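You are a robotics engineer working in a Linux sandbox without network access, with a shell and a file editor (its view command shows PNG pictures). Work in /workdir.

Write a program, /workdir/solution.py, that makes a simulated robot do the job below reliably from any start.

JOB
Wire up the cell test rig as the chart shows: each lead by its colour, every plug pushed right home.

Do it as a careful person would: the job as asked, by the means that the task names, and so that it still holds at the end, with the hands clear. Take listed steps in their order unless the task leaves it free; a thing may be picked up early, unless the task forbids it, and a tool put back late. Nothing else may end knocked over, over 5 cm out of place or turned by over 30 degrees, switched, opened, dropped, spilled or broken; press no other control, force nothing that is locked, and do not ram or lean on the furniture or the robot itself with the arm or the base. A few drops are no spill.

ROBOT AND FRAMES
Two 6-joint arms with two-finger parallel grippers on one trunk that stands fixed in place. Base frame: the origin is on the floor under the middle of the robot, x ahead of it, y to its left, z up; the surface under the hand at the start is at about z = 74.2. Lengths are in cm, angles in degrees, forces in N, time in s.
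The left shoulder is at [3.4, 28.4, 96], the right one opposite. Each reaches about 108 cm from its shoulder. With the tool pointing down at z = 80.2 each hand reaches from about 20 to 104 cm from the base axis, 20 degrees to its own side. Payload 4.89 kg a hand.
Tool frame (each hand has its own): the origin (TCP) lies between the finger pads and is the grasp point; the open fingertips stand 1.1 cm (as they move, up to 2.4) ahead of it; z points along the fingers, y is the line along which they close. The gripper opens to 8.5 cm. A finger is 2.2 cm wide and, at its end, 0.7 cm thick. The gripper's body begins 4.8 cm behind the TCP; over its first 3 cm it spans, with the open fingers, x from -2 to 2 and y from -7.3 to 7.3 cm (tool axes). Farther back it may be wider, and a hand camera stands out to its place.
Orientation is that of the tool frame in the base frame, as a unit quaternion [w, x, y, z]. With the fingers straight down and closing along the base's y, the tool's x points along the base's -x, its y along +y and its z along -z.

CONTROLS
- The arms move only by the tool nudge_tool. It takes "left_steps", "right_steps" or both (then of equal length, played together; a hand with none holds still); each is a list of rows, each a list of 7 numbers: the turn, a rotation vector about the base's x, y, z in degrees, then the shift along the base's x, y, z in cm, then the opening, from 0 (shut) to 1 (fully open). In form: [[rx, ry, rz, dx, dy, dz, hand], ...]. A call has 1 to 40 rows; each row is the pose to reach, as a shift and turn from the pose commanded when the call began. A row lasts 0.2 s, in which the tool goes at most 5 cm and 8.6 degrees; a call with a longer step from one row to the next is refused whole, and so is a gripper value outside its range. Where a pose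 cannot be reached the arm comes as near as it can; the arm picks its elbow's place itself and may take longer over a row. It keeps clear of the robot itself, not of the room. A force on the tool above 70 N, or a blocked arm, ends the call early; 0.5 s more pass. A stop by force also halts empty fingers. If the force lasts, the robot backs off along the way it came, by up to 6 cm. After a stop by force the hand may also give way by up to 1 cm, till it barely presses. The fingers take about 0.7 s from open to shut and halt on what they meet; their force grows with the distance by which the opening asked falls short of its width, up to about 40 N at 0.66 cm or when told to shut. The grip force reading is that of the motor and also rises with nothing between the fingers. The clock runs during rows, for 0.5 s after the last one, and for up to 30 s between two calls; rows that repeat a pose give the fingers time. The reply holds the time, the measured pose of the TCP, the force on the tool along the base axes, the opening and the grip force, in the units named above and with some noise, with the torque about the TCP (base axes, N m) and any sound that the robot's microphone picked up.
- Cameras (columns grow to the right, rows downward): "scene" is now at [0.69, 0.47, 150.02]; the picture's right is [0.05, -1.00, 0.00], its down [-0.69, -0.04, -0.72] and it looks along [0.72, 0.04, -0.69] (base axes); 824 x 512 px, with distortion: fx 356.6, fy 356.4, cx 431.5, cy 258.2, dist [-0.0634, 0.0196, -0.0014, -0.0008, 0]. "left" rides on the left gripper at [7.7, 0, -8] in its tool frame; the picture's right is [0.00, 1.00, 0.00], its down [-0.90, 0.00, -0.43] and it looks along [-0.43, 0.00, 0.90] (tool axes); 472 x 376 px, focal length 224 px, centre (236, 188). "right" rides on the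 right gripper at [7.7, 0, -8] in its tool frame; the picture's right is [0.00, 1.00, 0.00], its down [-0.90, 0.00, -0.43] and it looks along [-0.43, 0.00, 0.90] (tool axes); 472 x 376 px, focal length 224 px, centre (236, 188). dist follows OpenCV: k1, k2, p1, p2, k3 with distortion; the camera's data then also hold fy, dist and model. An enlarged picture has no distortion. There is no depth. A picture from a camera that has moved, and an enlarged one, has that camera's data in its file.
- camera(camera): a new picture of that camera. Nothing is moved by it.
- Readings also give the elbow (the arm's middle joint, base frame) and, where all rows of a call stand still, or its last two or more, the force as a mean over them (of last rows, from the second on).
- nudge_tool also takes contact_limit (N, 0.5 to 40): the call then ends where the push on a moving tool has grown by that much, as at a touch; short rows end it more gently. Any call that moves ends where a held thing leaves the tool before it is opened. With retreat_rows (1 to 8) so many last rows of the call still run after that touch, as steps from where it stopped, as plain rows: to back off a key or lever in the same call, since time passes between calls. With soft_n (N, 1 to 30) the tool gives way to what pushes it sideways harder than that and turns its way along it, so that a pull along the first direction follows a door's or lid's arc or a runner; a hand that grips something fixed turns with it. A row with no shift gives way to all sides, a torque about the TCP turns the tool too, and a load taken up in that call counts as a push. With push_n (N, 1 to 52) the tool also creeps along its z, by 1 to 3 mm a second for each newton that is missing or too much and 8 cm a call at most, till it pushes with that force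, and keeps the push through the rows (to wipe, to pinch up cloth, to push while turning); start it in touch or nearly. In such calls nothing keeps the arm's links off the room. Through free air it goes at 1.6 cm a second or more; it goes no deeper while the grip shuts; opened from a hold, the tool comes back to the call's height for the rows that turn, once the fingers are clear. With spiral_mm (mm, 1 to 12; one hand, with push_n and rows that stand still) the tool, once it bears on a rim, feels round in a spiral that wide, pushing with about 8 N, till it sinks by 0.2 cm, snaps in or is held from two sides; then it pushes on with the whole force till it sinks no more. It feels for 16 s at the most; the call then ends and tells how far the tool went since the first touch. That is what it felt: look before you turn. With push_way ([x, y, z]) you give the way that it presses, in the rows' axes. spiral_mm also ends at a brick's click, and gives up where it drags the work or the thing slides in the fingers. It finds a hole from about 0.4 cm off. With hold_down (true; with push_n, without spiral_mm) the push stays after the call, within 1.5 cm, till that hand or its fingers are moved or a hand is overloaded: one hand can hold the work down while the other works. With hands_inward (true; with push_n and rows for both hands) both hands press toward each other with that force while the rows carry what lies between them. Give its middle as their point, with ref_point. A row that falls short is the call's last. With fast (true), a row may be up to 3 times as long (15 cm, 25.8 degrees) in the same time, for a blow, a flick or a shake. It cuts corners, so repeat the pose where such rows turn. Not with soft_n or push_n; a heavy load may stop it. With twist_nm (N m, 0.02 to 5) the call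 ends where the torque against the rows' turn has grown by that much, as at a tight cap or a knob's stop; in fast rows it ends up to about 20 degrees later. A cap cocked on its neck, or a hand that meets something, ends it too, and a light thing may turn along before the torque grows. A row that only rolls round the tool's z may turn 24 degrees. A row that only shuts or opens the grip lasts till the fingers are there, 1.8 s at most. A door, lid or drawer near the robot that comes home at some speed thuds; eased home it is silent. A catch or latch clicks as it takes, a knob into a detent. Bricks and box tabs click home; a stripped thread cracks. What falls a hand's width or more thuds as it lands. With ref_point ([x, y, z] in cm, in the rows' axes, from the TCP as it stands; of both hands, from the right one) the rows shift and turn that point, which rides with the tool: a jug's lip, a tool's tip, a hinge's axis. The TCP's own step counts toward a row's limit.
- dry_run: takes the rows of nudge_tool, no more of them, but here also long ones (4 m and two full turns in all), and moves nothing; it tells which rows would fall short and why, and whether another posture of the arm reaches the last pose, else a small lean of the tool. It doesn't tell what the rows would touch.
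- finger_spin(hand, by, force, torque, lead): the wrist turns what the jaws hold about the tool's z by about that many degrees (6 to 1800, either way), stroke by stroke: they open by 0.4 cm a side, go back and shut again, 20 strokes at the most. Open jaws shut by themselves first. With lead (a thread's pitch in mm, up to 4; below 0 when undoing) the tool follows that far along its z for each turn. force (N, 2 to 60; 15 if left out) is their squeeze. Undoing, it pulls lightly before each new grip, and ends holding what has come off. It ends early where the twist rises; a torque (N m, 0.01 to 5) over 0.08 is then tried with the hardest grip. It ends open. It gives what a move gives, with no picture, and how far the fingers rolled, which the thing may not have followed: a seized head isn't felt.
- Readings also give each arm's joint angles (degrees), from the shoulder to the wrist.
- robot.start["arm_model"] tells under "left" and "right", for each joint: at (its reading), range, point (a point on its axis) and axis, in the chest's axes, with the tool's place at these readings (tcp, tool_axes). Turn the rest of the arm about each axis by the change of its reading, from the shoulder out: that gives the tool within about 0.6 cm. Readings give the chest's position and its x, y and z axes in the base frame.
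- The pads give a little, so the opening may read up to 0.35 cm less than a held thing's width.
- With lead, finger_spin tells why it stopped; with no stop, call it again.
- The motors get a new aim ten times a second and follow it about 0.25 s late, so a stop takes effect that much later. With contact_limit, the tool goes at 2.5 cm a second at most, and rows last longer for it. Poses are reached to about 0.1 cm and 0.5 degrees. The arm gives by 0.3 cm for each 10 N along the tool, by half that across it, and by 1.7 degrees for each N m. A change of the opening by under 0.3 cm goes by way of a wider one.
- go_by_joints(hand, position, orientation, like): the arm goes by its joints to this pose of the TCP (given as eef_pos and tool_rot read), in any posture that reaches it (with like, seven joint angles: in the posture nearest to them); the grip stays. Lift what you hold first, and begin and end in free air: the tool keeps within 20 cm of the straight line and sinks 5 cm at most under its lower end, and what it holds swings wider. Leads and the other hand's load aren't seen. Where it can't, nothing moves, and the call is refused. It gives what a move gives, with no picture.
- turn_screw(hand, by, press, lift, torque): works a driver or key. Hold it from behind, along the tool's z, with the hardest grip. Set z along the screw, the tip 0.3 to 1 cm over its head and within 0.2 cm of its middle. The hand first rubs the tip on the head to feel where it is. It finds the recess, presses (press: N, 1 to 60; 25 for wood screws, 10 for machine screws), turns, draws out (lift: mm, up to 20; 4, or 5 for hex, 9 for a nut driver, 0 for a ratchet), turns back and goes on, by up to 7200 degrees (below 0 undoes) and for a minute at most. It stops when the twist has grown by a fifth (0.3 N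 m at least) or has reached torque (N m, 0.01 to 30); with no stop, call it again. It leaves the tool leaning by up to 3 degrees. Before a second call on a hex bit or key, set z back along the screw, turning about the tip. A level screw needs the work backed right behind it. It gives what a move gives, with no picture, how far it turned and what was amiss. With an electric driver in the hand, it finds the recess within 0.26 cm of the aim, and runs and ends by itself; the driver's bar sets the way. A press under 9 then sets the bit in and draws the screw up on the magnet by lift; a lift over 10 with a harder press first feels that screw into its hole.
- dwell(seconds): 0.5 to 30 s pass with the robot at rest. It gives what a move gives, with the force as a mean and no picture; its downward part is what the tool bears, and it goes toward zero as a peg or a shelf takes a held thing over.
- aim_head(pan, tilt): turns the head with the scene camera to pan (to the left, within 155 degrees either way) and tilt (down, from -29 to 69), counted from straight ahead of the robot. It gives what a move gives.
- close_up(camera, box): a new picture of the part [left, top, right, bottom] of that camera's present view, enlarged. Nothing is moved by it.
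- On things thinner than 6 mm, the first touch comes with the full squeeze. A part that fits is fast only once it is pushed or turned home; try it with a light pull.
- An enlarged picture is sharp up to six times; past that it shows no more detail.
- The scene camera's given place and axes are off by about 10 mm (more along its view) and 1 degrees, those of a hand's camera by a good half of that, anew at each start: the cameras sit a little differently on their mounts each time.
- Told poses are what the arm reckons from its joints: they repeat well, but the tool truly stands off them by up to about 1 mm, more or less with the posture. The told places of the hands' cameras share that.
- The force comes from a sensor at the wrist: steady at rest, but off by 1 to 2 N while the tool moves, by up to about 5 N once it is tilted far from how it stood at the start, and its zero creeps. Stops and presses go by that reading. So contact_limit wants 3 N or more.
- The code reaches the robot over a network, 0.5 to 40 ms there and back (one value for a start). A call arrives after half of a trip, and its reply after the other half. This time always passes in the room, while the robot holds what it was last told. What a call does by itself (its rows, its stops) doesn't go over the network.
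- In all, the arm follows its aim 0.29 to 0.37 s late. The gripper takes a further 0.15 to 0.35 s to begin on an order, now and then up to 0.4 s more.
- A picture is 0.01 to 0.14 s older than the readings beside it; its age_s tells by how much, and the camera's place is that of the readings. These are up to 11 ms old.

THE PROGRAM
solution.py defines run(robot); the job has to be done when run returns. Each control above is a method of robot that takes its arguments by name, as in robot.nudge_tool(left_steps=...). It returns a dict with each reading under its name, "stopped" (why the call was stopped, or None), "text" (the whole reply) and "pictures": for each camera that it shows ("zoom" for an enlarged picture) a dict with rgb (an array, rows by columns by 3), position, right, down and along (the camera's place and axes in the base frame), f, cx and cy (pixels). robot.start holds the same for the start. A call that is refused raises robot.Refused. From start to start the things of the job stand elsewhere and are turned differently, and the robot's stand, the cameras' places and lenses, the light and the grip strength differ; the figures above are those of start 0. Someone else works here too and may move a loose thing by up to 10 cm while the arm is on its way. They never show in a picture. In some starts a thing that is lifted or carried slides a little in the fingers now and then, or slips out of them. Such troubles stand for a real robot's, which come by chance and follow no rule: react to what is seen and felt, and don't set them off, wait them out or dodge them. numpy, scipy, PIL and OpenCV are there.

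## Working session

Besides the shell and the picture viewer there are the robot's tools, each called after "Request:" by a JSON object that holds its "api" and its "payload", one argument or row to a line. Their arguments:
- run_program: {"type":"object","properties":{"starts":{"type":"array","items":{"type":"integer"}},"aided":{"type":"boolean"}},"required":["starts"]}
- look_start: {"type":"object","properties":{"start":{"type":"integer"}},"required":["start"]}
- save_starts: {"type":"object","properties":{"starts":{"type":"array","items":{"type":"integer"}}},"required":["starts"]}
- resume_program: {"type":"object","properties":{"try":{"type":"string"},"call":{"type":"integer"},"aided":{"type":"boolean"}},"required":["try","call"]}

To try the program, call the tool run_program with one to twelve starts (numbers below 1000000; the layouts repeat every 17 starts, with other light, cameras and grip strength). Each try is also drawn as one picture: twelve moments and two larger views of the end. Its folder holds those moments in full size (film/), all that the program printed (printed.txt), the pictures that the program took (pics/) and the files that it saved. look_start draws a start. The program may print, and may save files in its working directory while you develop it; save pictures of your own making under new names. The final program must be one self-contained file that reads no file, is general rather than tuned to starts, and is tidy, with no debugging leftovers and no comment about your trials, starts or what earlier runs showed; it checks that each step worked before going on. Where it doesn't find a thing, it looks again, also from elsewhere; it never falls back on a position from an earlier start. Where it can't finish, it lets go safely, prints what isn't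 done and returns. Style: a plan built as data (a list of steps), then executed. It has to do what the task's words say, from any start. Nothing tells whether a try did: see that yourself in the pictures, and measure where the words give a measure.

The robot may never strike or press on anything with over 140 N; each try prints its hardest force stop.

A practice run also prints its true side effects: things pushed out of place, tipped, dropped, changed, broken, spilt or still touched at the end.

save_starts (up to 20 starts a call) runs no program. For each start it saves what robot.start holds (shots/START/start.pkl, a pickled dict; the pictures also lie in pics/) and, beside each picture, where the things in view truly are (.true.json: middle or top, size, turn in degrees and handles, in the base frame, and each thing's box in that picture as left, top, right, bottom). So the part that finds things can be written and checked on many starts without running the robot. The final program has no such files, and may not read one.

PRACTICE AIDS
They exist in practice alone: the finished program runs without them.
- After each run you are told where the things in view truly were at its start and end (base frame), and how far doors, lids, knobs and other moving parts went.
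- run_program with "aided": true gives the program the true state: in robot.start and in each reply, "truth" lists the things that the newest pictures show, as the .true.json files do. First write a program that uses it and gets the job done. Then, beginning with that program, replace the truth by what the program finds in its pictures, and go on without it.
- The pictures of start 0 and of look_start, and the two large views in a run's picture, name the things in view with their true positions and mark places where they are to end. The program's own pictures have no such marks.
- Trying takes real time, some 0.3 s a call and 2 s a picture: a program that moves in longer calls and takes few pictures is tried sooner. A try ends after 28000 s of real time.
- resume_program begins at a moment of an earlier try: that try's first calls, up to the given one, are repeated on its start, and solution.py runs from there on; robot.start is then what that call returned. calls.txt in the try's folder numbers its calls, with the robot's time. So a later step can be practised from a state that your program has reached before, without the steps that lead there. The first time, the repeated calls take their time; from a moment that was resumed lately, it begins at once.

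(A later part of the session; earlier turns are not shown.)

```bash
        return [pose(point[:3], *point[3:]) for point in path]

    @staticmethod
    def _rows(path):
        start = path[0]
        return [np.r_[Rotation.from_matrix(goal[:3, :3] @ start[:3, :3].T).as_rotvec(degrees=True),
                      goal[:3, 3] - start[:3, 3]] for goal in path[1:]]

    def reaches(self, *goals):
        steps = [[*map(float, row), 0.3] for row in self._rows(self._path(goals, 40, 60))]
        return "fall short" not in self.robot.dry_run(**{f"{self.side}_steps": steps})["text"]

    def move(self, *goals, stride=4.5, opening=None):
        """Go through the goals, in free air."""
        self.opening = self.opening if opening is None else opening
        path = self._path(goals, stride, 7)
        for first in range(0, len(path) - 1, 22):
            rows = self._rows(path[first:first + 23])
            if self.command(rows + rows[-1:]):
                raise Failed(f"the {self.side} hand was stopped: {self.reply['stopped']}")
        if distance(self.pose, goals[-1]) > 1.0:
            raise Failed(f"the {self.side} hand fell short")

    def feel(self, goal, limit, stride=0.5):
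        """Go slowly toward the goal. Tells whether something pushed back with limit newtons."""
        rows = self._rows(self._path([goal], max(stride, distance(self.pose, goal) / 35), 7))
        return self.command(rows + rows[-1:], contact_limit=limit)

    def push(self, newtons, **options):
        """Press toward the panels."""
        self.command(np.zeros((2, 6)), push_n=newtons, push_way=self.camera.rig[:3, 0].tolist(),
                     **options)

    def grip(self, opening):
        self.opening = opening
        self.command(np.zeros((1, 6)))

    def travel(self, goal, opening=None):
        """Rise clear of the rig, cross over and come down to the goal."""
        ends = [at_height(end, max(end[2, 3], TRAVEL_HEIGHT)) for end in (self.pose, goal)]
        self.move(*ends, goal, opening=opening)

    def park(self):
        """Go out of the head camera's sight and the other hand's way."""
        spot = np.linalg.inv(self.camera.rig) @ pose(PARK * [1, self.sign, 1])
        if distance(self.pose, spot) > 3:
            self.travel(spot)

    def calibrate(self, rig):
        """Look at the sockets from several sides, to place this hand's camera and the rig."""
        camera = self.camera
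        camera.rig = rig
        for back in (12, 18):
            self.travel(pose([-back, 0, TRAVEL_HEIGHT], pitch=25))
            view = camera.look()
            found = find_rig(view)
            if found is not None:
                camera.rig = camera.rig @ found
                camera.calibrate(view.picture, camera.rig, 3.0)
                break
        spots = [(-4, -2, 13, 0, 20), (-5, 0, 14, -40, 20), (-9, 5, 12, 0, 38), (-5, 8, 14, 40, 20),
                 (-3, 14, 19, 0, -5), (-4, 16, 13, 0, 20)]
        for x, y, z, yaw, pitch in spots:
            spot = pose([x, self.sign * y, z], self.sign * yaw, pitch)
            if self.reaches(spot):
                self.move(spot)
                camera.calibrate(camera.look().picture, camera.rig, 3.0)
        if len(camera.sightings) < 4:
            raise Failed(f"the {self.side} camera does not make out the sockets")


# ---------------------------------------------------------------------------- handling plugs

LEAN = 15.0
GRIP_X = -0.35
GRIP_OPENING = 2.5
HELD_WIDTHS = (1.0, 1.6)
CARRY_HEIGHT = 9.5
SEATING_FORCE = 20
HOME_GAP = 0.2


def hand_for(plug, along=GRIP_X, reverse=False):
    """The pose of a hand that holds the plug that far along it, its camera over the cable."""
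    level = pose(plug[:3, 3], yaw_of(plug), pitch_of(plug))
    return level @ pose([along, 0, -0.25], 180 * reverse, LEAN) @ pose(-FINGERTIP)


def seated(socket, gap=0.0):
    """The pose of a plug in line with a socket, that far from home."""
    return pose(SOCKETS[socket] - [BODY_HALF_LENGTH + gap, 0, 0])


def has_room(hand_pose, filled):
    """Whether a hand can come down to this pose, clear of the rig and the plugs in it."""
    x, y, z = place(hand_pose, HAND_SHAPE).T
    in_rig = (x > -0.5) & (np.abs(y) < RIG_HALF_WIDTH + 0.5) & (z < RIG_HEIGHT + 0.5)
    on_plug = [(x > -5) & (np.abs(y - SOCKET_Y[socket]) < 1.2) & (z < SOCKET_Z + 1.2)
               for socket in filled]
    return not np.any([in_rig, *on_plug])


def look_over(hand, colour, expected, hand_pose, reach=7.0):
    """Look down on a loose plug from over a hand pose: the view, its map and the plug's pose."""
    hand.travel(at_height(hand_pose, TRAVEL_HEIGHT), opening=GRIP_OPENING)
    x, y, _ = expected[:3, 3]
    view = hand.camera.look(place(expected, box([0, 0, 0], [reach - 1, reach - 2, 0])))
    near = Map([view], (x - reach - 3, x + reach + 3), (y - reach - 3, y + reach + 3))
    plugs = [plug for plug in near.find_plugs(colour, 2) if distance(plug, expected) < 2.5
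             and abs(wrapped(yaw_of(plug) - yaw_of(expected))) < 30]
    if not plugs:
        raise Failed(f"the {colour} plug is not where it was seen")
    return view, near, min(plugs, key=lambda plug: distance(plug, expected))


def choose_landing(near, colour, plug, reverse, filled):
    """Where along a plug, and how far open, the fingers can come down without meeting a lead."""
    clutter = near.clutter(COLOURS, plug, near.trace(colour, plug, 4))
    options = [(GRIP_X, GRIP_OPENING), (GRIP_X, 2.0)]
    options += [(along, 2.0 if abs(along) < 3.1 else 1.3) for along in np.arange(-4.2, 4.3, 0.7)]
    options += [(4.5, 0.2)]

    def trouble(option):
        along, opening = option
        covered = near.area(clutter, plug @ pose([along, 0, 0]), FINGER_HALF_WIDTH + 0.2,
                            opening / 2 + FINGER_THICKNESS + 0.1)
        cramped = not has_room(hand_for(plug, along, reverse), filled)
        return covered + 0.06 * abs(along - GRIP_X) + 0.15 * (GRIP_OPENING - opening) + 99 * cramped

    return min(options, key=trouble)


def pick_up(hand, colour, expected, reverse, filled):
    """Take a loose plug and lift it. Gives its pose in the hand."""
    high, near, plug = look_over(hand, colour, expected, hand_for(expected, reverse=reverse))
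    along, opening = choose_landing(near, colour, plug, reverse, filled)
    hand.move(raised(hand_for(plug, reverse=reverse), 5.5))
    low = hand.camera.look(place(plug, box([0, 0, 0], [4, 2.5, 1])))
    edges = [Edges(view, colour, plug[:3, 3]) for view in (high, low)]
    plug, share = fit_plug(edges, plug, np.array([0.4, 0.3, 0.3, 4, 4, 8]))
    if share < 0.35:
        raise Failed(f"the {colour} plug is not where it was seen")
    plug = pose(plug[:3, 3], yaw_of(plug), np.clip(pitch_of(plug), -10, 10))
    plug = at_height(plug, max(plug[2, 3], REST_HEIGHT - 0.1))
    landing = hand_for(plug, along, reverse)
    hand.move(raised(landing, 5), opening=opening)
    hand.move(raised(landing, 2), stride=1.5)
    if hand.feel(landing, 6) and distance(hand.pose, landing) > 0.4:
        raise Failed(f"the fingers met something beside the {colour} plug")
    if along != GRIP_X:
        if opening < 2.0:
            hand.grip(2.0)
        hand.feel(hand_for(plug, reverse=reverse), 8)
    hand.grip(0)
    held = np.linalg.inv(hand.pose) @ plug
    check_hold(hand, colour)
    hand.move(at_height(hand.pose, CARRY_HEIGHT), stride=1.5)
    check_hold(hand, colour)
    return held


def check_hold(hand, colour):
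    if not HELD_WIDTHS[0] < hand.width < HELD_WIDTHS[1]:
        raise Failed(f"the fingers do not hold the {colour} plug")


def measure_held(hand, colour, held):
    """The pose of the plug in the hand as its camera shows it; it may have slid since held."""
    check_hold(hand, colour)
    roll = 0 if hand.width > 1.35 else 30
    expected = hand.pose @ pose(held[:3, 3] * [1, 0, 1], 0, pitch_of(held), roll)
    view = hand.camera.look(place(expected, box([0, 0, 0], [3.2, 1.5, 0.8])))
    edges = [Edges(view, colour, expected[:3, 3])]
    best, best_share = None, 0.5
    for slide in (0, 0.5, -0.5, 1, -1):
        plug, share = fit_plug(edges, expected @ pose([slide, 0, 0]),
                               np.array([0.4, 0.05, 0.2, 1.5, 6, 5]),
                               lambda points: np.abs(place(pose(roll=roll), points)[:, 1])
                               < hand.width / 2 - 0.1)
        if share > best_share:
            best, best_share = plug, share
        if share > 0.85:
            break
    if best is None:
        raise Failed(f"the {colour} plug is not seen clearly in the fingers")
    held = np.linalg.inv(hand.pose) @ best
    return pose(held[:3, 3], yaw_of(held), pitch_of(held))


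def insert(hand, colour, socket, held):
    """Bring the held plug before its socket, push it home and let go."""
    def hand_at(gap):
        return seated(socket, gap) @ np.linalg.inv(held)

    def gap_left():
        return -(hand.pose @ held)[0, 3] - BODY_HALF_LENGTH

    hand.move(at_height(hand_at(4.5), CARRY_HEIGHT), hand_at(PIN_LENGTH + 1.5), stride=2)
    for _ in range(3):
        held = measure_held(hand, colour, held)
        fingers_ahead = place(hand_at(0), FINGERTIP + [FINGER_HALF_WIDTH, 0, 0])[0]
        if fingers_ahead > -0.25 or not 2 < pitch_of(hand_at(0)) < 38:
            raise Failed(f"the {colour} plug has slid too far in the fingers")
        hand.move(hand_at(PIN_LENGTH + 0.5), stride=1)
        hand.feel(hand_at(0.4), 7, stride=0.25)
        if gap_left() > PIN_LENGTH - 0.45:
            hand.push(16, spiral_mm=5)
        if gap_left() < PIN_LENGTH - 0.45:
            break
        hand.move(hand_at(PIN_LENGTH + 1.5), stride=1)
    else:
        raise Failed(f"the {colour} plug does not go into its socket")
    press_home(hand)


def press_home(hand):
    """Push the plug that the hand holds in a socket, ease off, let go and rise."""
    hand.push(SEATING_FORCE)
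    hand.grip(GRIP_OPENING)
    hand.move(pose([-0.5, 0, 0]) @ raised(hand.pose, 3), stride=1)


def measure_gap(hand, colour, socket):
    """How far the plug in a socket stands out from home; None if there is none in it."""
    hand.travel(at_height(hand_for(seated(socket, 0.5)), TRAVEL_HEIGHT))
    view = hand.camera.look(place(seated(socket, 1), box([0, 0, 0], [3.5, 2.5, 1])))
    edges = Edges(view, colour, SOCKETS[socket])
    fits = [fit_plug([edges], seated(socket, gap) @ pose(roll=roll),
                     np.array([0.4, 0.1, 0.04, 2, 1, 10]), lambda points: points[:, 0] < 0.3)
            for gap in (0, 0.5, 1) for roll in (0, 30)]
    plug, share = max(fits, key=lambda fit: fit[1])
    middle = view.project(place(plug, lattice([-1.2, -0.8, -0.4], [-0.3, 0.3], 0)))
    if share < 0.5 or sample(edges.own, middle).mean() < 0.4:
        return None
    return -plug[0, 3] - BODY_HALF_LENGTH


def lay_down(hand):
    """Lower what the hand holds onto the table, let go and rise."""
    lowest = place(hand.pose, box(FINGERTIP, [FINGER_HALF_WIDTH, 0, 0]))[:, 2].min()
    resting = raised(hand.pose, 0.15 - lowest)
    if lowest > 2.5:
        hand.move(raised(resting, 2), stride=1.5)
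    hand.feel(resting, 4)
    hand.grip(GRIP_OPENING)
    hand.move(raised(hand.pose, 4), stride=1.5)


# ---------------------------------------------------------------------------------- planning

Step = namedtuple("Step", "action colour socket plug")
LANE_X = -36.0
TOW_LENGTH = 30.0


def cable_from(socket, other):
    """Points under the cable of a lead that is plugged in, from one socket to its middle."""
    share = np.linspace(0, 1, 20)[:, None]
    y, middle = SOCKET_Y[socket], (SOCKET_Y[socket] + SOCKET_Y[other]) / 2
    return ((1 - share) ** 2 * [0, y] + 2 * share * (1 - share) * [-19, y]
            + share ** 2 * [-19, middle])


def is_far(plugs, sockets):
    """Whether a whole lead lies so far to one side that it has to be brought over first."""
    offsets = [plug[1, 3] - SOCKET_Y[sockets].mean() for plug in plugs]
    return len(plugs) == 2 and (min(offsets) > 20 or max(offsets) < -20)


def build_plan(chart, filled, loose, bench):
    """The steps that finish the job, so ordered that no cable is laid over a loose plug."""
    plugs = [(colour, plug) for colour in COLOURS for plug in loose[colour]]
    far = {colour for colour in COLOURS if is_far(loose[colour], chart[colour])}
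    cables = {a: cable_from(a, b) for pair in chart.values() for a, b in (pair, pair[::-1])}
    buries = {(socket, i): np.exp(-np.sum((cable - plug[:2, 3]) ** 2, 1).min() / 2.8 ** 2)
              for socket, cable in cables.items() for i, (_, plug) in enumerate(plugs)}
    crowds = {}
    for i, (colour, plug) in enumerate(plugs):
        for other in set(COLOURS) - {colour}:
            crowds[other, i] = 0.3 * min(bench.area(bench.masks[other], plug, 1.5, 2.0), 1.5)

    def moves(left, sockets):
        for colour in COLOURS:
            own = sorted(i for i in left if plugs[i][0] == colour)
            free = [socket for socket in chart[colour] if socket in sockets]
            if colour in far and own:
                steps = [Step("bring", colour, None, None)]
                steps += [Step("plug", colour, socket, None) for socket in free]
                yield set(own), set(free), steps, 0.05 * len(left)
            else:
                for i, socket in itertools.product(own, free):
                    way = ((plugs[i][1][1, 3] - SOCKET_Y[socket]) / 20) ** 2
                    yield {i}, {socket}, [Step("plug", colour, socket, plugs[i][1])], way

    def harm(taken, used, left):
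        total = 0.0
        for colour in {plugs[i][0] for i in left}:
            risks = [max(buries[socket, i] for socket in used)
                     for i in left if plugs[i][0] == colour]
            total += min(risks) + 0.2 * max(risks) if colour in far else sum(risks)
            total += min(crowds.get((colour, i), 0) for i in taken)
        return total

    @functools.lru_cache(None)
    def best(left, sockets):
        options = []
        for taken, used, steps, cost in moves(left, sockets):
            later, rest = best(left - taken, sockets - used)
            options.append((cost + harm(taken, used, left - taken) + later, steps + rest))
        return min(options, key=lambda option: option[0], default=(0.0, []))

    steps = best(frozenset(range(len(plugs))), frozenset(cables) - filled)[1]
    return steps + [Step("check", colour, socket, None)
                    for socket in sorted(cables) for colour in COLOURS if socket in chart[colour]]


# ----------------------------------------------------------------------------------- the job

class Job:
    """What is known of the bench, and the actions that the steps of a plan name."""

    def __init__(self, robot):
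        self.robot = robot
        self.head = Camera(robot, "scene")
        self.hands = [Hand(robot, "left"), Hand(robot, "right")]
        self.chart = None
        self.bench = None
        self.loose = {}
        self.filled = set()
        self.checked = set()
        self.failures = Counter()

    def park(self, but=None):
        for hand in self.hands:
            if hand is not but:
                hand.park()

    def prepare(self):
        """Find the rig, read the chart and calibrate the three cameras."""
        self.park()
        head = self.head
        for pan, tilt in ((0, 45), (0, 38), (15, 42), (-15, 42)):
            self.robot.aim_head(pan=pan, tilt=tilt)
            head.rig = pose([0, 0, MAT_Z], pan)
            head.look()
            overview = head.look(box([88, 0, SOCKET_Z], [16, 36, 0]))
            found = find_rig(overview)
            if found is not None:
                head.rig = head.rig @ found
                self.chart = read_chart(head.look(box([CHART_X, 0, 27], [0, 32, 17])))
            if self.chart:
                break
        else:
            raise Failed("the rig and its chart are not seen")
        rough = head.rig
        for hand in self.hands:
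            hand.calibrate(rough)
            hand.park()
        head.rig = self.hands[0].camera.rig
        if not head.calibrate(overview.picture, rough, 0.001):
            raise Failed("the head camera does not make out the sockets")

    def survey(self):
        """Map the bench and find the plugs that are still loose."""
        self.park()
        views = [self.head.look([[10, -4 * side, 0], [-48, -4 * side, 0], [10, 52 * side, 0],
                                 [-28, 50 * side, 0]]) for side in (1, -1)]
        self.bench = Map(views, (-50, 12), (-56, 56))
        self.loose = {colour: self.bench.find_plugs(colour, len(set(sockets) - self.filled))
                      for colour, sockets in self.chart.items()}

    def nearest_hands(self, y):
        """Both hands, first the one on whose side this place along the rig is."""
        return self.hands if place(self.head.rig, [0, y, 0])[1] > 0 else self.hands[::-1]

    def can_take(self, hand, hand_pose):
        return has_room(hand_pose, self.filled) and hand.reaches(
            at_height(hand_pose, TRAVEL_HEIGHT), pose([1, 0, 0]) @ hand_pose)

    def plug(self, step):
        """Put one plug into its socket."""
        colour, socket = step.colour, step.socket
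        home = hand_for(seated(socket, -1.5))
        able = (hand for hand in self.nearest_hands(SOCKET_Y[socket])
                if self.can_take(hand, hand_for(step.plug)) and hand.reaches(home))
        hand = next(able, None)
        if hand is None:
            self.shift(colour, [step.plug])
            return
        held = pick_up(hand, colour, step.plug, False, self.filled)
        hand.move(*way_out(hand.pose), at_height(hand_for(seated(socket, 6)), CARRY_HEIGHT),
                  stride=2)
        insert(hand, colour, socket, held)
        self.seat(hand, colour, socket)

    def seat(self, hand, colour, socket):
        """See that the plug in a socket is home, and push it again if it is not."""
        self.filled.discard(socket)
        for _ in range(3):
            gap = measure_gap(hand, colour, socket)
            if gap is None:
                raise Failed(f"there is no {colour} plug in socket {socket + 1}")
            self.filled.add(socket)
            if gap < HOME_GAP:
                return
            grasp = hand_for(seated(socket, gap), GRIP_X - 0.3)
            hand.move(raised(grasp, 2), stride=2, opening=GRIP_OPENING)
            hand.feel(grasp, 5)
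            hand.grip(0)
            press_home(hand)
        raise Failed(f"the {colour} plug in socket {socket + 1} does not go home")

    def check(self, step):
        """Look at a socket once more, now that no cable will be moved again."""
        hand = self.nearest_hands(SOCKET_Y[step.socket])[0]
        self.park(but=hand)
        self.seat(hand, step.colour, step.socket)
        self.checked.add(step.socket)

    def bring(self, step):
        """Tow a lead round the others, to lie before its sockets."""
        def trouble(plug):
            clutter = self.bench.clutter(COLOURS, plug, self.bench.trace(step.colour, plug, 4))
            return self.bench.area(clutter, plug, 2, 2.2) + 0.05 * abs(plug[1, 3])

        self.shift(step.colour, sorted(self.loose[step.colour], key=trouble))

    def shift(self, colour, plugs):
        """Lay the first of these plugs that can be taken on a free spot before its sockets."""
        options = ((plug, reverse, hand) for reverse in (False, True) for plug in plugs
                   for hand in self.nearest_hands(plug[1, 3])
                   if self.can_take(hand, hand_for(plug, reverse=reverse)))
        plug, reverse, hand = next(options, (None, None, None))
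        if hand is None:
            raise Failed(f"no hand can get at the {colour} plug")
        middle = SOCKET_Y[self.chart[colour]].mean()
        towed = abs(plug[1, 3] - middle) > 20
        side = np.sign(middle - plug[1, 3]) * towed
        wanted = pose([-25, middle + 6 * side, REST_HEIGHT], 45 * side + 100 * reverse)
        spot = self.free_spot(hand, colour, wanted, reverse)
        pick_up(hand, colour, plug, reverse, self.filled)
        way = way_out(hand.pose)
        if towed:
            way += [pose([LANE_X, y, CARRY_HEIGHT], 90 * side + 180 * reverse, LEAN)
                    for y in (plug[1, 3] + 12 * side, spot[1, 3] - 5 * side)]
        hand.move(*way, at_height(hand_for(spot, reverse=reverse), CARRY_HEIGHT), stride=2.5)
        lay_down(hand)

    def free_spot(self, hand, colour, wanted, reverse):
        """A pose near the wanted one where the hand can lay a plug clear of the other leads."""
        others = np.max([self.bench.masks[other] for other in COLOURS if other != colour], axis=0)
        shifts = lattice(np.arange(-6, 7, 2), np.arange(-20, 21, 2), 0).reshape(-1, 3)
        spots = sorted((pose(shift) @ wanted for shift in shifts), key=lambda spot:
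                       self.bench.area(others, spot, 4.5, 4) + 0.15 * distance(spot, wanted))
        for spot in spots:
            if self.can_take(hand, hand_for(spot, reverse=reverse)):
                return spot
        raise Failed(f"there is no place to lay the {colour} plug")

    def let_go(self):
        """Lay down whatever a hand still holds, and take the hands away."""
        for hand in self.hands:
            if hand.opening == 0 and hand.width > 0.2 and hand.pose[2, 3] > 4.5:
                hand.move(pose([min(0, -12 - hand.pose[0, 3]), 0, 0]) @ hand.pose, stride=2)
                lay_down(hand)
            elif hand.opening < GRIP_OPENING:
                hand.grip(GRIP_OPENING)
        self.park()

    def fits(self, steps):
        """Whether the loose plugs still lie as these steps expect."""
        if steps[0].action == "check":
            return not any(self.loose.values())
        if steps[0].action == "plug" and steps[0].plug is None:
            return False
        return all(any(np.abs(plug - step.plug).max() < 0.3 for plug in self.loose[step.colour])
                   for step in steps if step.plug is not None)

    def execute(self, plan):
        """Carry out the steps of a plan for as long as they work and fit what is seen."""
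        for number, step in enumerate(plan):
            if not self.fits(plan[number:]):
                return
            try:
                getattr(self, step.action)(step)
            except (Failed, self.robot.Refused) as trouble:
                print(f"{step.action} {step.colour}: {trouble}")
                self.failures[step.colour] += 1
                self.let_go()
                self.survey()
                return
            if step.action != "check":
                self.checked.clear()
                self.survey()


def way_out(hand_pose):
    """The poses, if any, that take a hand straight back till it can turn clear of the rig."""
    back = -7 - hand_pose[0, 3]
    return [pose([back, 0, 0]) @ hand_pose] if back < 0 else []


def run(robot):
    job = Job(robot)
    try:
        job.prepare()
        job.survey()
        for _ in range(60):
            if len(job.checked) == len(SOCKETS) or sum(job.failures.values()) > 8:
                break
            job.execute(build_plan(job.chart, job.filled, job.loose, job.bench))
        job.let_go()
    except (Failed, robot.Refused) as trouble:
        print(f"Cannot go on: {trouble}")
    undone = [socket + 1 for socket in range(len(SOCKETS)) if socket not in job.checked]
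    print(f"Not done: sockets {undone}, from the left." if undone else "All ten plugs are home.")
E
python3 - <<'E'
s=open('/workdir/src/a_vision.py').read()
a='''def lattice(xs, ys, zs):'''
b='''def wrapped(angle):
    return (angle + 180) % 360 - 180


def distance(frame, other):
    return np.linalg.norm(frame[:3, 3] - other[:3, 3])


def raised(frame, height):
    return pose([0, 0, height]) @ frame


def at_height(frame, height):
    return raised(frame, height - frame[2, 3])


def lattice(xs, ys, zs):'''
s=s.replace(a,b)
a='''def ring(x, radius, corners):'''
b='''def box(middle, half_sizes):
    """Points at the corners of a box and halfway between them."""
    return lattice(*[[-1, 0, 1]] * 3).reshape(-1, 3) * half_sizes + np.asarray(middle, float)


def ring(x, radius, corners):'''
s=s.replace(a,b)
s=s.replace("np.linalg.norm((plug - other)[:3, 3])","distance(plug, other)")
open('/workdir/src/a_vision.py','w').write(s)
E
cat > src/dev.py <<'E'


# ===================================================================== dev only
import pickle, time, traceback
np.set_printoptions(precision=2, suppress=True, linewidth=200)
LOG = []; STATE = {'n': 0, 't': 0, 'truth': [], 'job': None, 'k': 0}
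def P(p): return None if p is None else '[%.2f %.2f %.2f y%.1f p%.1f]' % (*p[:3, 3], yaw_of(p), pitch_of(p))
def say(*a): print('#%d t%.0f' % (STATE['n'], STATE['t']), *a)
class Proxy:
    def __init__(s, r): s._r = r; s.start = r.start; s.Refused = r.Refused
    def __getattr__(s, name):
        f = getattr(s._r, name)
        def g(**k):
            STATE['n'] += 1
            r = f(**k)
            STATE['t'] = r.get('time_s', STATE['t'])
            if r.get('pictures') and 'truth' in r: STATE['truth'] = r['truth']
            for p in (r.get('pictures') or {}).values(): p['call'] = STATE['n']
            LOG.append((STATE['n'], name, k, {a: b for a, b in r.items() if a != 'pictures'}))
            if name == 'nudge_tool':
                h = 'left' if 'left_steps' in k else 'right'
                extra = [l for l in r['text'].split('\n') if not l.startswith(('left', 'right', 'chest', 'head', 'time_s'))]
                o = {a: b for a, b in k.items() if 'steps' not in a and a != 'push_way'}
                if o or extra or r['stopped'] or np.abs(r[h + '_force']).max() > 3 or len(k[h + '_steps']) == 1:
                    say('   ', h[0], o, r[h + '_eef_pos'], 'F', r[h + '_force'], 'w', r[h + '_width'], str(r['stopped'])[:60], [e[:110] for e in extra])
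            return r
        return g
def true_err(colour, plug, rig):
    T = [t for t in STATE['truth'] if t['name'] == colour + ' plug']
    if not T or plug is None: return ''
    w = place(rig @ plug, [.15, 0, 0]); t = min(T, key=lambda t: np.linalg.norm(t['centre'] - w))
    return 'err %s yaw %.0f tilt %s' % (w - t['centre'], wrapped(yaw_of(plug) - t.get('yaw', 0) - 90), t.get('tilt'))
PAL = {'red': (0, 0, 255), 'green': (0, 200, 0), 'blue': (255, 80, 0), 'yellow': (0, 220, 220), 'black': (255, 255, 255)}
def wrap(owner, name, after=None, before=None):
    f = getattr(owner, name) if owner else globals()[name]
    def g(*a, **k):
        if before: before(*a, **k)
        r = f(*a, **k)
        if after: after(r, *a, **k)
        return r
    if owner: setattr(owner, name, g)
    else: globals()[name] = g
def keep_views(r, m, views, *a, **k): m.views = views
wrap(Map, '__init__', keep_views)
def after_survey(r, job):
    m = job.bench; im = np.zeros(m.points.shape, np.float32)
    for v in m.views: im = np.where(v.sees(m.points)[..., None], v.rectify(m.points), im)
    im = np.clip(im[..., ::-1] * 150 / np.median(im[200:450, 200:900]), 0, 255).astype(np.uint8).copy()
    for c, ps in job.loose.items():
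        for p in ps:
            q = m.pixels(place(p, [[3, 0, 0], [1.8, 1.3, 0], [-2, 1.3, 0], [-2, -1.3, 0], [1.8, -1.3, 0]]))
            cv2.polylines(im, [np.round(q).astype(np.int32)], True, (255, 0, 255), 2)
    cv2.imwrite('map%02d_%d.jpg' % (STATE['k'], STATE['n']), im[::-1, ::-1]); STATE['k'] += 1
    say('survey', ' '.join('%s%s' % (c[:3], ['%.0f,%.0f,%.0f' % (p[0, 3], p[1, 3], yaw_of(p)) for p in ps]) for c, ps in job.loose.items() if set(job.chart[c]) - job.filled).replace("'", ''))
    LOG.append((STATE['n'], 'survey', [v.picture['call'] for v in m.views], dict(filled=set(job.filled), loose=job.loose)))
wrap(Job, 'survey', after_survey)
def after_prepare(r, job):
    for c in [job.head] + [h.camera for h in job.hands]:
        say(c.name, c.mount, P(c.rig), [len(s[1]) for s in c.sightings]); LOG.append((STATE['n'], 'cal', c.name, (c.mount, c.rig)))
    LOG.append((STATE['n'], 'chart', None, job.chart))
wrap(Job, 'prepare', after_prepare)
for n_ in ('plug', 'bring', 'draw_out'):
    if hasattr(Job, n_): wrap(Job, n_, None, lambda job, s: say('STEP', s.action, s.colour, s.socket, P(s.plug)))
def after_fit(r, edges, guess, *a, **k):
    STATE['fits'] = STATE.get('fits', []) + [round(float(r[1]), 2)]; STATE['fit'] = r
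    LOG.append((STATE['n'], 'fit', ([e.view.picture['call'] for e in edges], guess), r))
    if len(edges) == 2: say('  table fit', P(r[0]), round(r[1], 2), true_err(STATE['colour'], r[0], STATE['hand'].camera.rig))
wrap(None, 'fit_plug', after_fit)
wrap(None, 'pick_up', None, lambda hand, colour, *a: STATE.update(hand=hand, colour=colour))
wrap(None, 'choose_landing', lambda r, *a: say('  landing', np.array(r)))
def reset(*a): STATE['fits'] = []
wrap(None, 'measure_held', lambda r, hand, colour, held: say('  held', P(held), '->', P(r), STATE['fits'], true_err(colour, hand.pose @ r, hand.camera.rig)), reset)
wrap(None, 'measure_gap', lambda r, hand, colour, socket: say('  gap', colour, socket, r if r is None else round(r, 2), STATE['fits'], true_err(colour, seated(socket, r or 0), hand.camera.rig)), reset)
wrap(None, 'build_plan', lambda r, *a: say('PLAN', ' '.join('%s:%s%s' % (s.action[0], s.colour[:3], '' if s.socket is None else s.socket) for s in r if s.action != 'check')))
real_run = run
def run(robot):
    t = time.process_time()
    try: real_run(Proxy(robot))
    except Exception: traceback.print_exc(file=__import__('sys').stdout)
    say('cpu', round(time.process_time() - t))
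    pickle.dump(LOG, open('log.pkl', 'wb'))
E
cat > build.sh <<'E'
#!/bin/bash
cd /workdir; cat src/a_vision.py src/b_robot.py > solution.py
for x in "$@"; do cat src/$x.py >> solution.py; done
python3 -c "import solution" && wc -l solution.py
E
chmod +x build.sh; ./build.sh dev
```

```text
1181 solution.py
```

Request:
{"api": "run_program", "payload": {
  "starts": [11],
  "aided": true
}}

```text
start 11: the program ran to its end; ended at 606 s after 431 calls; force stops 0; side effects: none; picture: runs/008_start11/film.png
truly, at the start (base frame, cm): yellow lead middle [63.0, 39.3, 74.4]; yellow plug middle [74.7, 39.7, 74.8], turned -100.0 degrees; yellow plug middle [72.4, 33.7, 74.8], turned -104.0 degrees; green lead middle [67.2, 26.2, 74.5]; green plug middle [78.8, 25.9, 74.8], turned -105.0 degrees; green plug middle [75.8, 18.8, 74.8], turned -112.0 degrees; black lead middle [62.4, 4.5, 74.4]; black plug middle [76.9, 10.5, 74.8], turned -104.0 degrees; black plug middle [72.3, -7.7, 74.8], turned -104.0 degrees; red lead middle [64.4, -13.7, 74.5]; red plug middle [75.8, -12.9, 74.8], turned -105.0 degrees; red plug middle [73.8, -20.2, 74.8], turned -105.0 degrees; blue lead middle [73.6, -33.1, 74.5]; blue plug middle [84.9, -31.2, 74.8], turned -100.0 degrees; blue plug middle [83.6, -38.8, 74.8], turned -100.0 degrees
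truly, at the end (base frame, cm): yellow lead middle [72.0, -12.6, 76.5]; yellow plug middle [82.5, -9.0, 78.7], turned -90.0 degrees; yellow plug middle [82.6, -16.0, 78.7], turned -90.0 degrees; green lead middle [72.5, 16.4, 77.2]; green plug middle [82.7, 21.0, 78.7], turned -90.0 degrees; green plug middle [82.6, 14.0, 78.7], turned -90.0 degrees; black lead middle [71.2, -7.1, 76.0]; black plug middle [82.5, 6.0, 78.7], turned -90.0 degrees; black plug middle [82.6, -20.0, 78.7], turned -90.0 degrees; red lead middle [72.4, -1.4, 77.6]; red plug middle [82.6, -5.0, 78.6], turned 92.0 degrees; red plug middle [82.6, 2.0, 78.7], turned -89.0 degrees; blue lead middle [72.7, 16.4, 76.9]; blue plug middle [82.6, 10.0, 78.6], turned 90.0 degrees; blue plug middle [82.6, 25.0, 78.7], turned -91.0 degrees
382 t533   gap blue 3 0.57 [0.67, 0.67, 0.67, 0.67, 0.62, 0.67] err [-0.12 -0.05  0.11] yaw -180 tilt 92
#384 t537     l {'contact_limit': 5} [80.66, 9.95, 80.82] F [0.6, 0.4, 0.3] w 2.57 None []
#385 t538     l {} [80.66, 9.9, 80.84] F [1.7, -2.1, 1.0] w 1.32 None []
#386 t539     l {'push_n': 20} [81.19, 9.91, 80.87] F [-11.6, -0.9, 3.0] w 1.32 None ['heard: snap']
#387 t541     l {} [81.18, 9.91, 80.87] F [0.8, 0.4, -0.1] w 2.48 None []
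#390 t544   gap blue 3 0.03 [0.75, 0.73, 0.7, 0.73, 0.69, 0.69] err [ 0.02 -0.05  0.11] yaw -180 tilt 91
#393 t549 survey 
#395 t554   gap blue 0 0.21 [1.0, 0.73, 1.0, 0.72, 1.0, 1.0] err [-0.07 -0.05  0.01] yaw 1 tilt 91
#397 t558     l {'contact_limit': 5} [80.98, 24.94, 80.77] F [1.6, 1.1, 0.7] w 2.48 None []
#398 t560     l {} [80.97, 24.94, 80.76] F [1.6, 0.7, 0.6] w 1.45 None []
#399 t561     l {'push_n': 20} [81.21, 24.97, 80.78] F [-21.5, 3.0, 4.3] w 1.45 None ['heard: snap']
#400 t562     l {} [81.32, 24.98, 80.78] F [0.8, 0.3, -0.4] w 2.51 None []
#403 t566   gap blue 0 0.04 [1.0, 0.96, 1.0, 0.95, 0.99, 0.98] err [-0.01 -0.05  0.01] yaw 1 tilt 91
#405 t568   gap green 1 -0.01 [0.83, 0.8, 0.83, 0.78, 0.8, 0.76] err [-0.05 -0.05  0.01] yaw 0 tilt 90
#407 t570   gap green 2 0.02 [1.0, 0.77, 1.0, 0.98, 1.0, 0.98] err [ 0.03 -0.05  0.01] yaw 0 tilt 90
#409 t572   gap blue 3 0.01 [0.72, 0.72, 0.68, 0.73, 0.67, 0.7] err [ 0.05 -0.05  0.11] yaw -180 tilt 91
#411 t574   gap black 4 0.15 [0.75, 0.71, 0.75, 0.71, 0.74, 0.71] err [ 0.01 -0.05  0.01] yaw 0 tilt 91
#413 t576   gap red 5 0.22 [0.84, 0.83, 0.84, 0.84, 0.85, 0.8] err [-0.05 -0.05  0.01] yaw 0 tilt 91
#415 t580     l {'contact_limit': 5} [81.04, 1.94, 80.81] F [1.4, 0.6, 0.3] w 2.51 None []
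#416 t581     l {} [81.04, 1.94, 80.81] F [1.7, 0.5, 0.2] w 1.45 None []
#417 t582     l {'push_n': 20} [81.23, 1.9, 80.83] F [-21.5, 4.2, 3.9] w 1.45 None []
#418 t584     l {} [81.22, 1.92, 80.74] F [1.7, 0.9, -0.2] w 2.51 None []
#421 t587   gap red 5 0.12 [0.85, 0.82, 0.85, 0.82, 0.85, 0.82] err [-0.05 -0.05  0.01] yaw -1 tilt 90
#424 t596   gap red 6 0.08 [1.0, 0.93, 1.0, 0.65, 1.0, 0.98] err [-0.03 -0.09  0.22] yaw 178 tilt 91
#426 t598   gap yellow 7 0.19 [0.99, 0.38, 0.98, 0.65, 0.98, 0.85] err [-0.04 -0.09  0.12] yaw 0 tilt 91
#428 t600   gap yellow 8 0.04 [0.99, 0.85, 0.98, 0.85, 0.97, 0.97] err [ 0.01 -0.09  0.12] yaw 0 tilt 90
#430 t602   gap black 9 0.1 [1.0, 0.7, 1.0, 0.99, 1.0, 1.0] err [-0.05 -0.09  0.12] yaw 0 tilt 91
All ten plugs are home.
#431 t606 cpu 59
```

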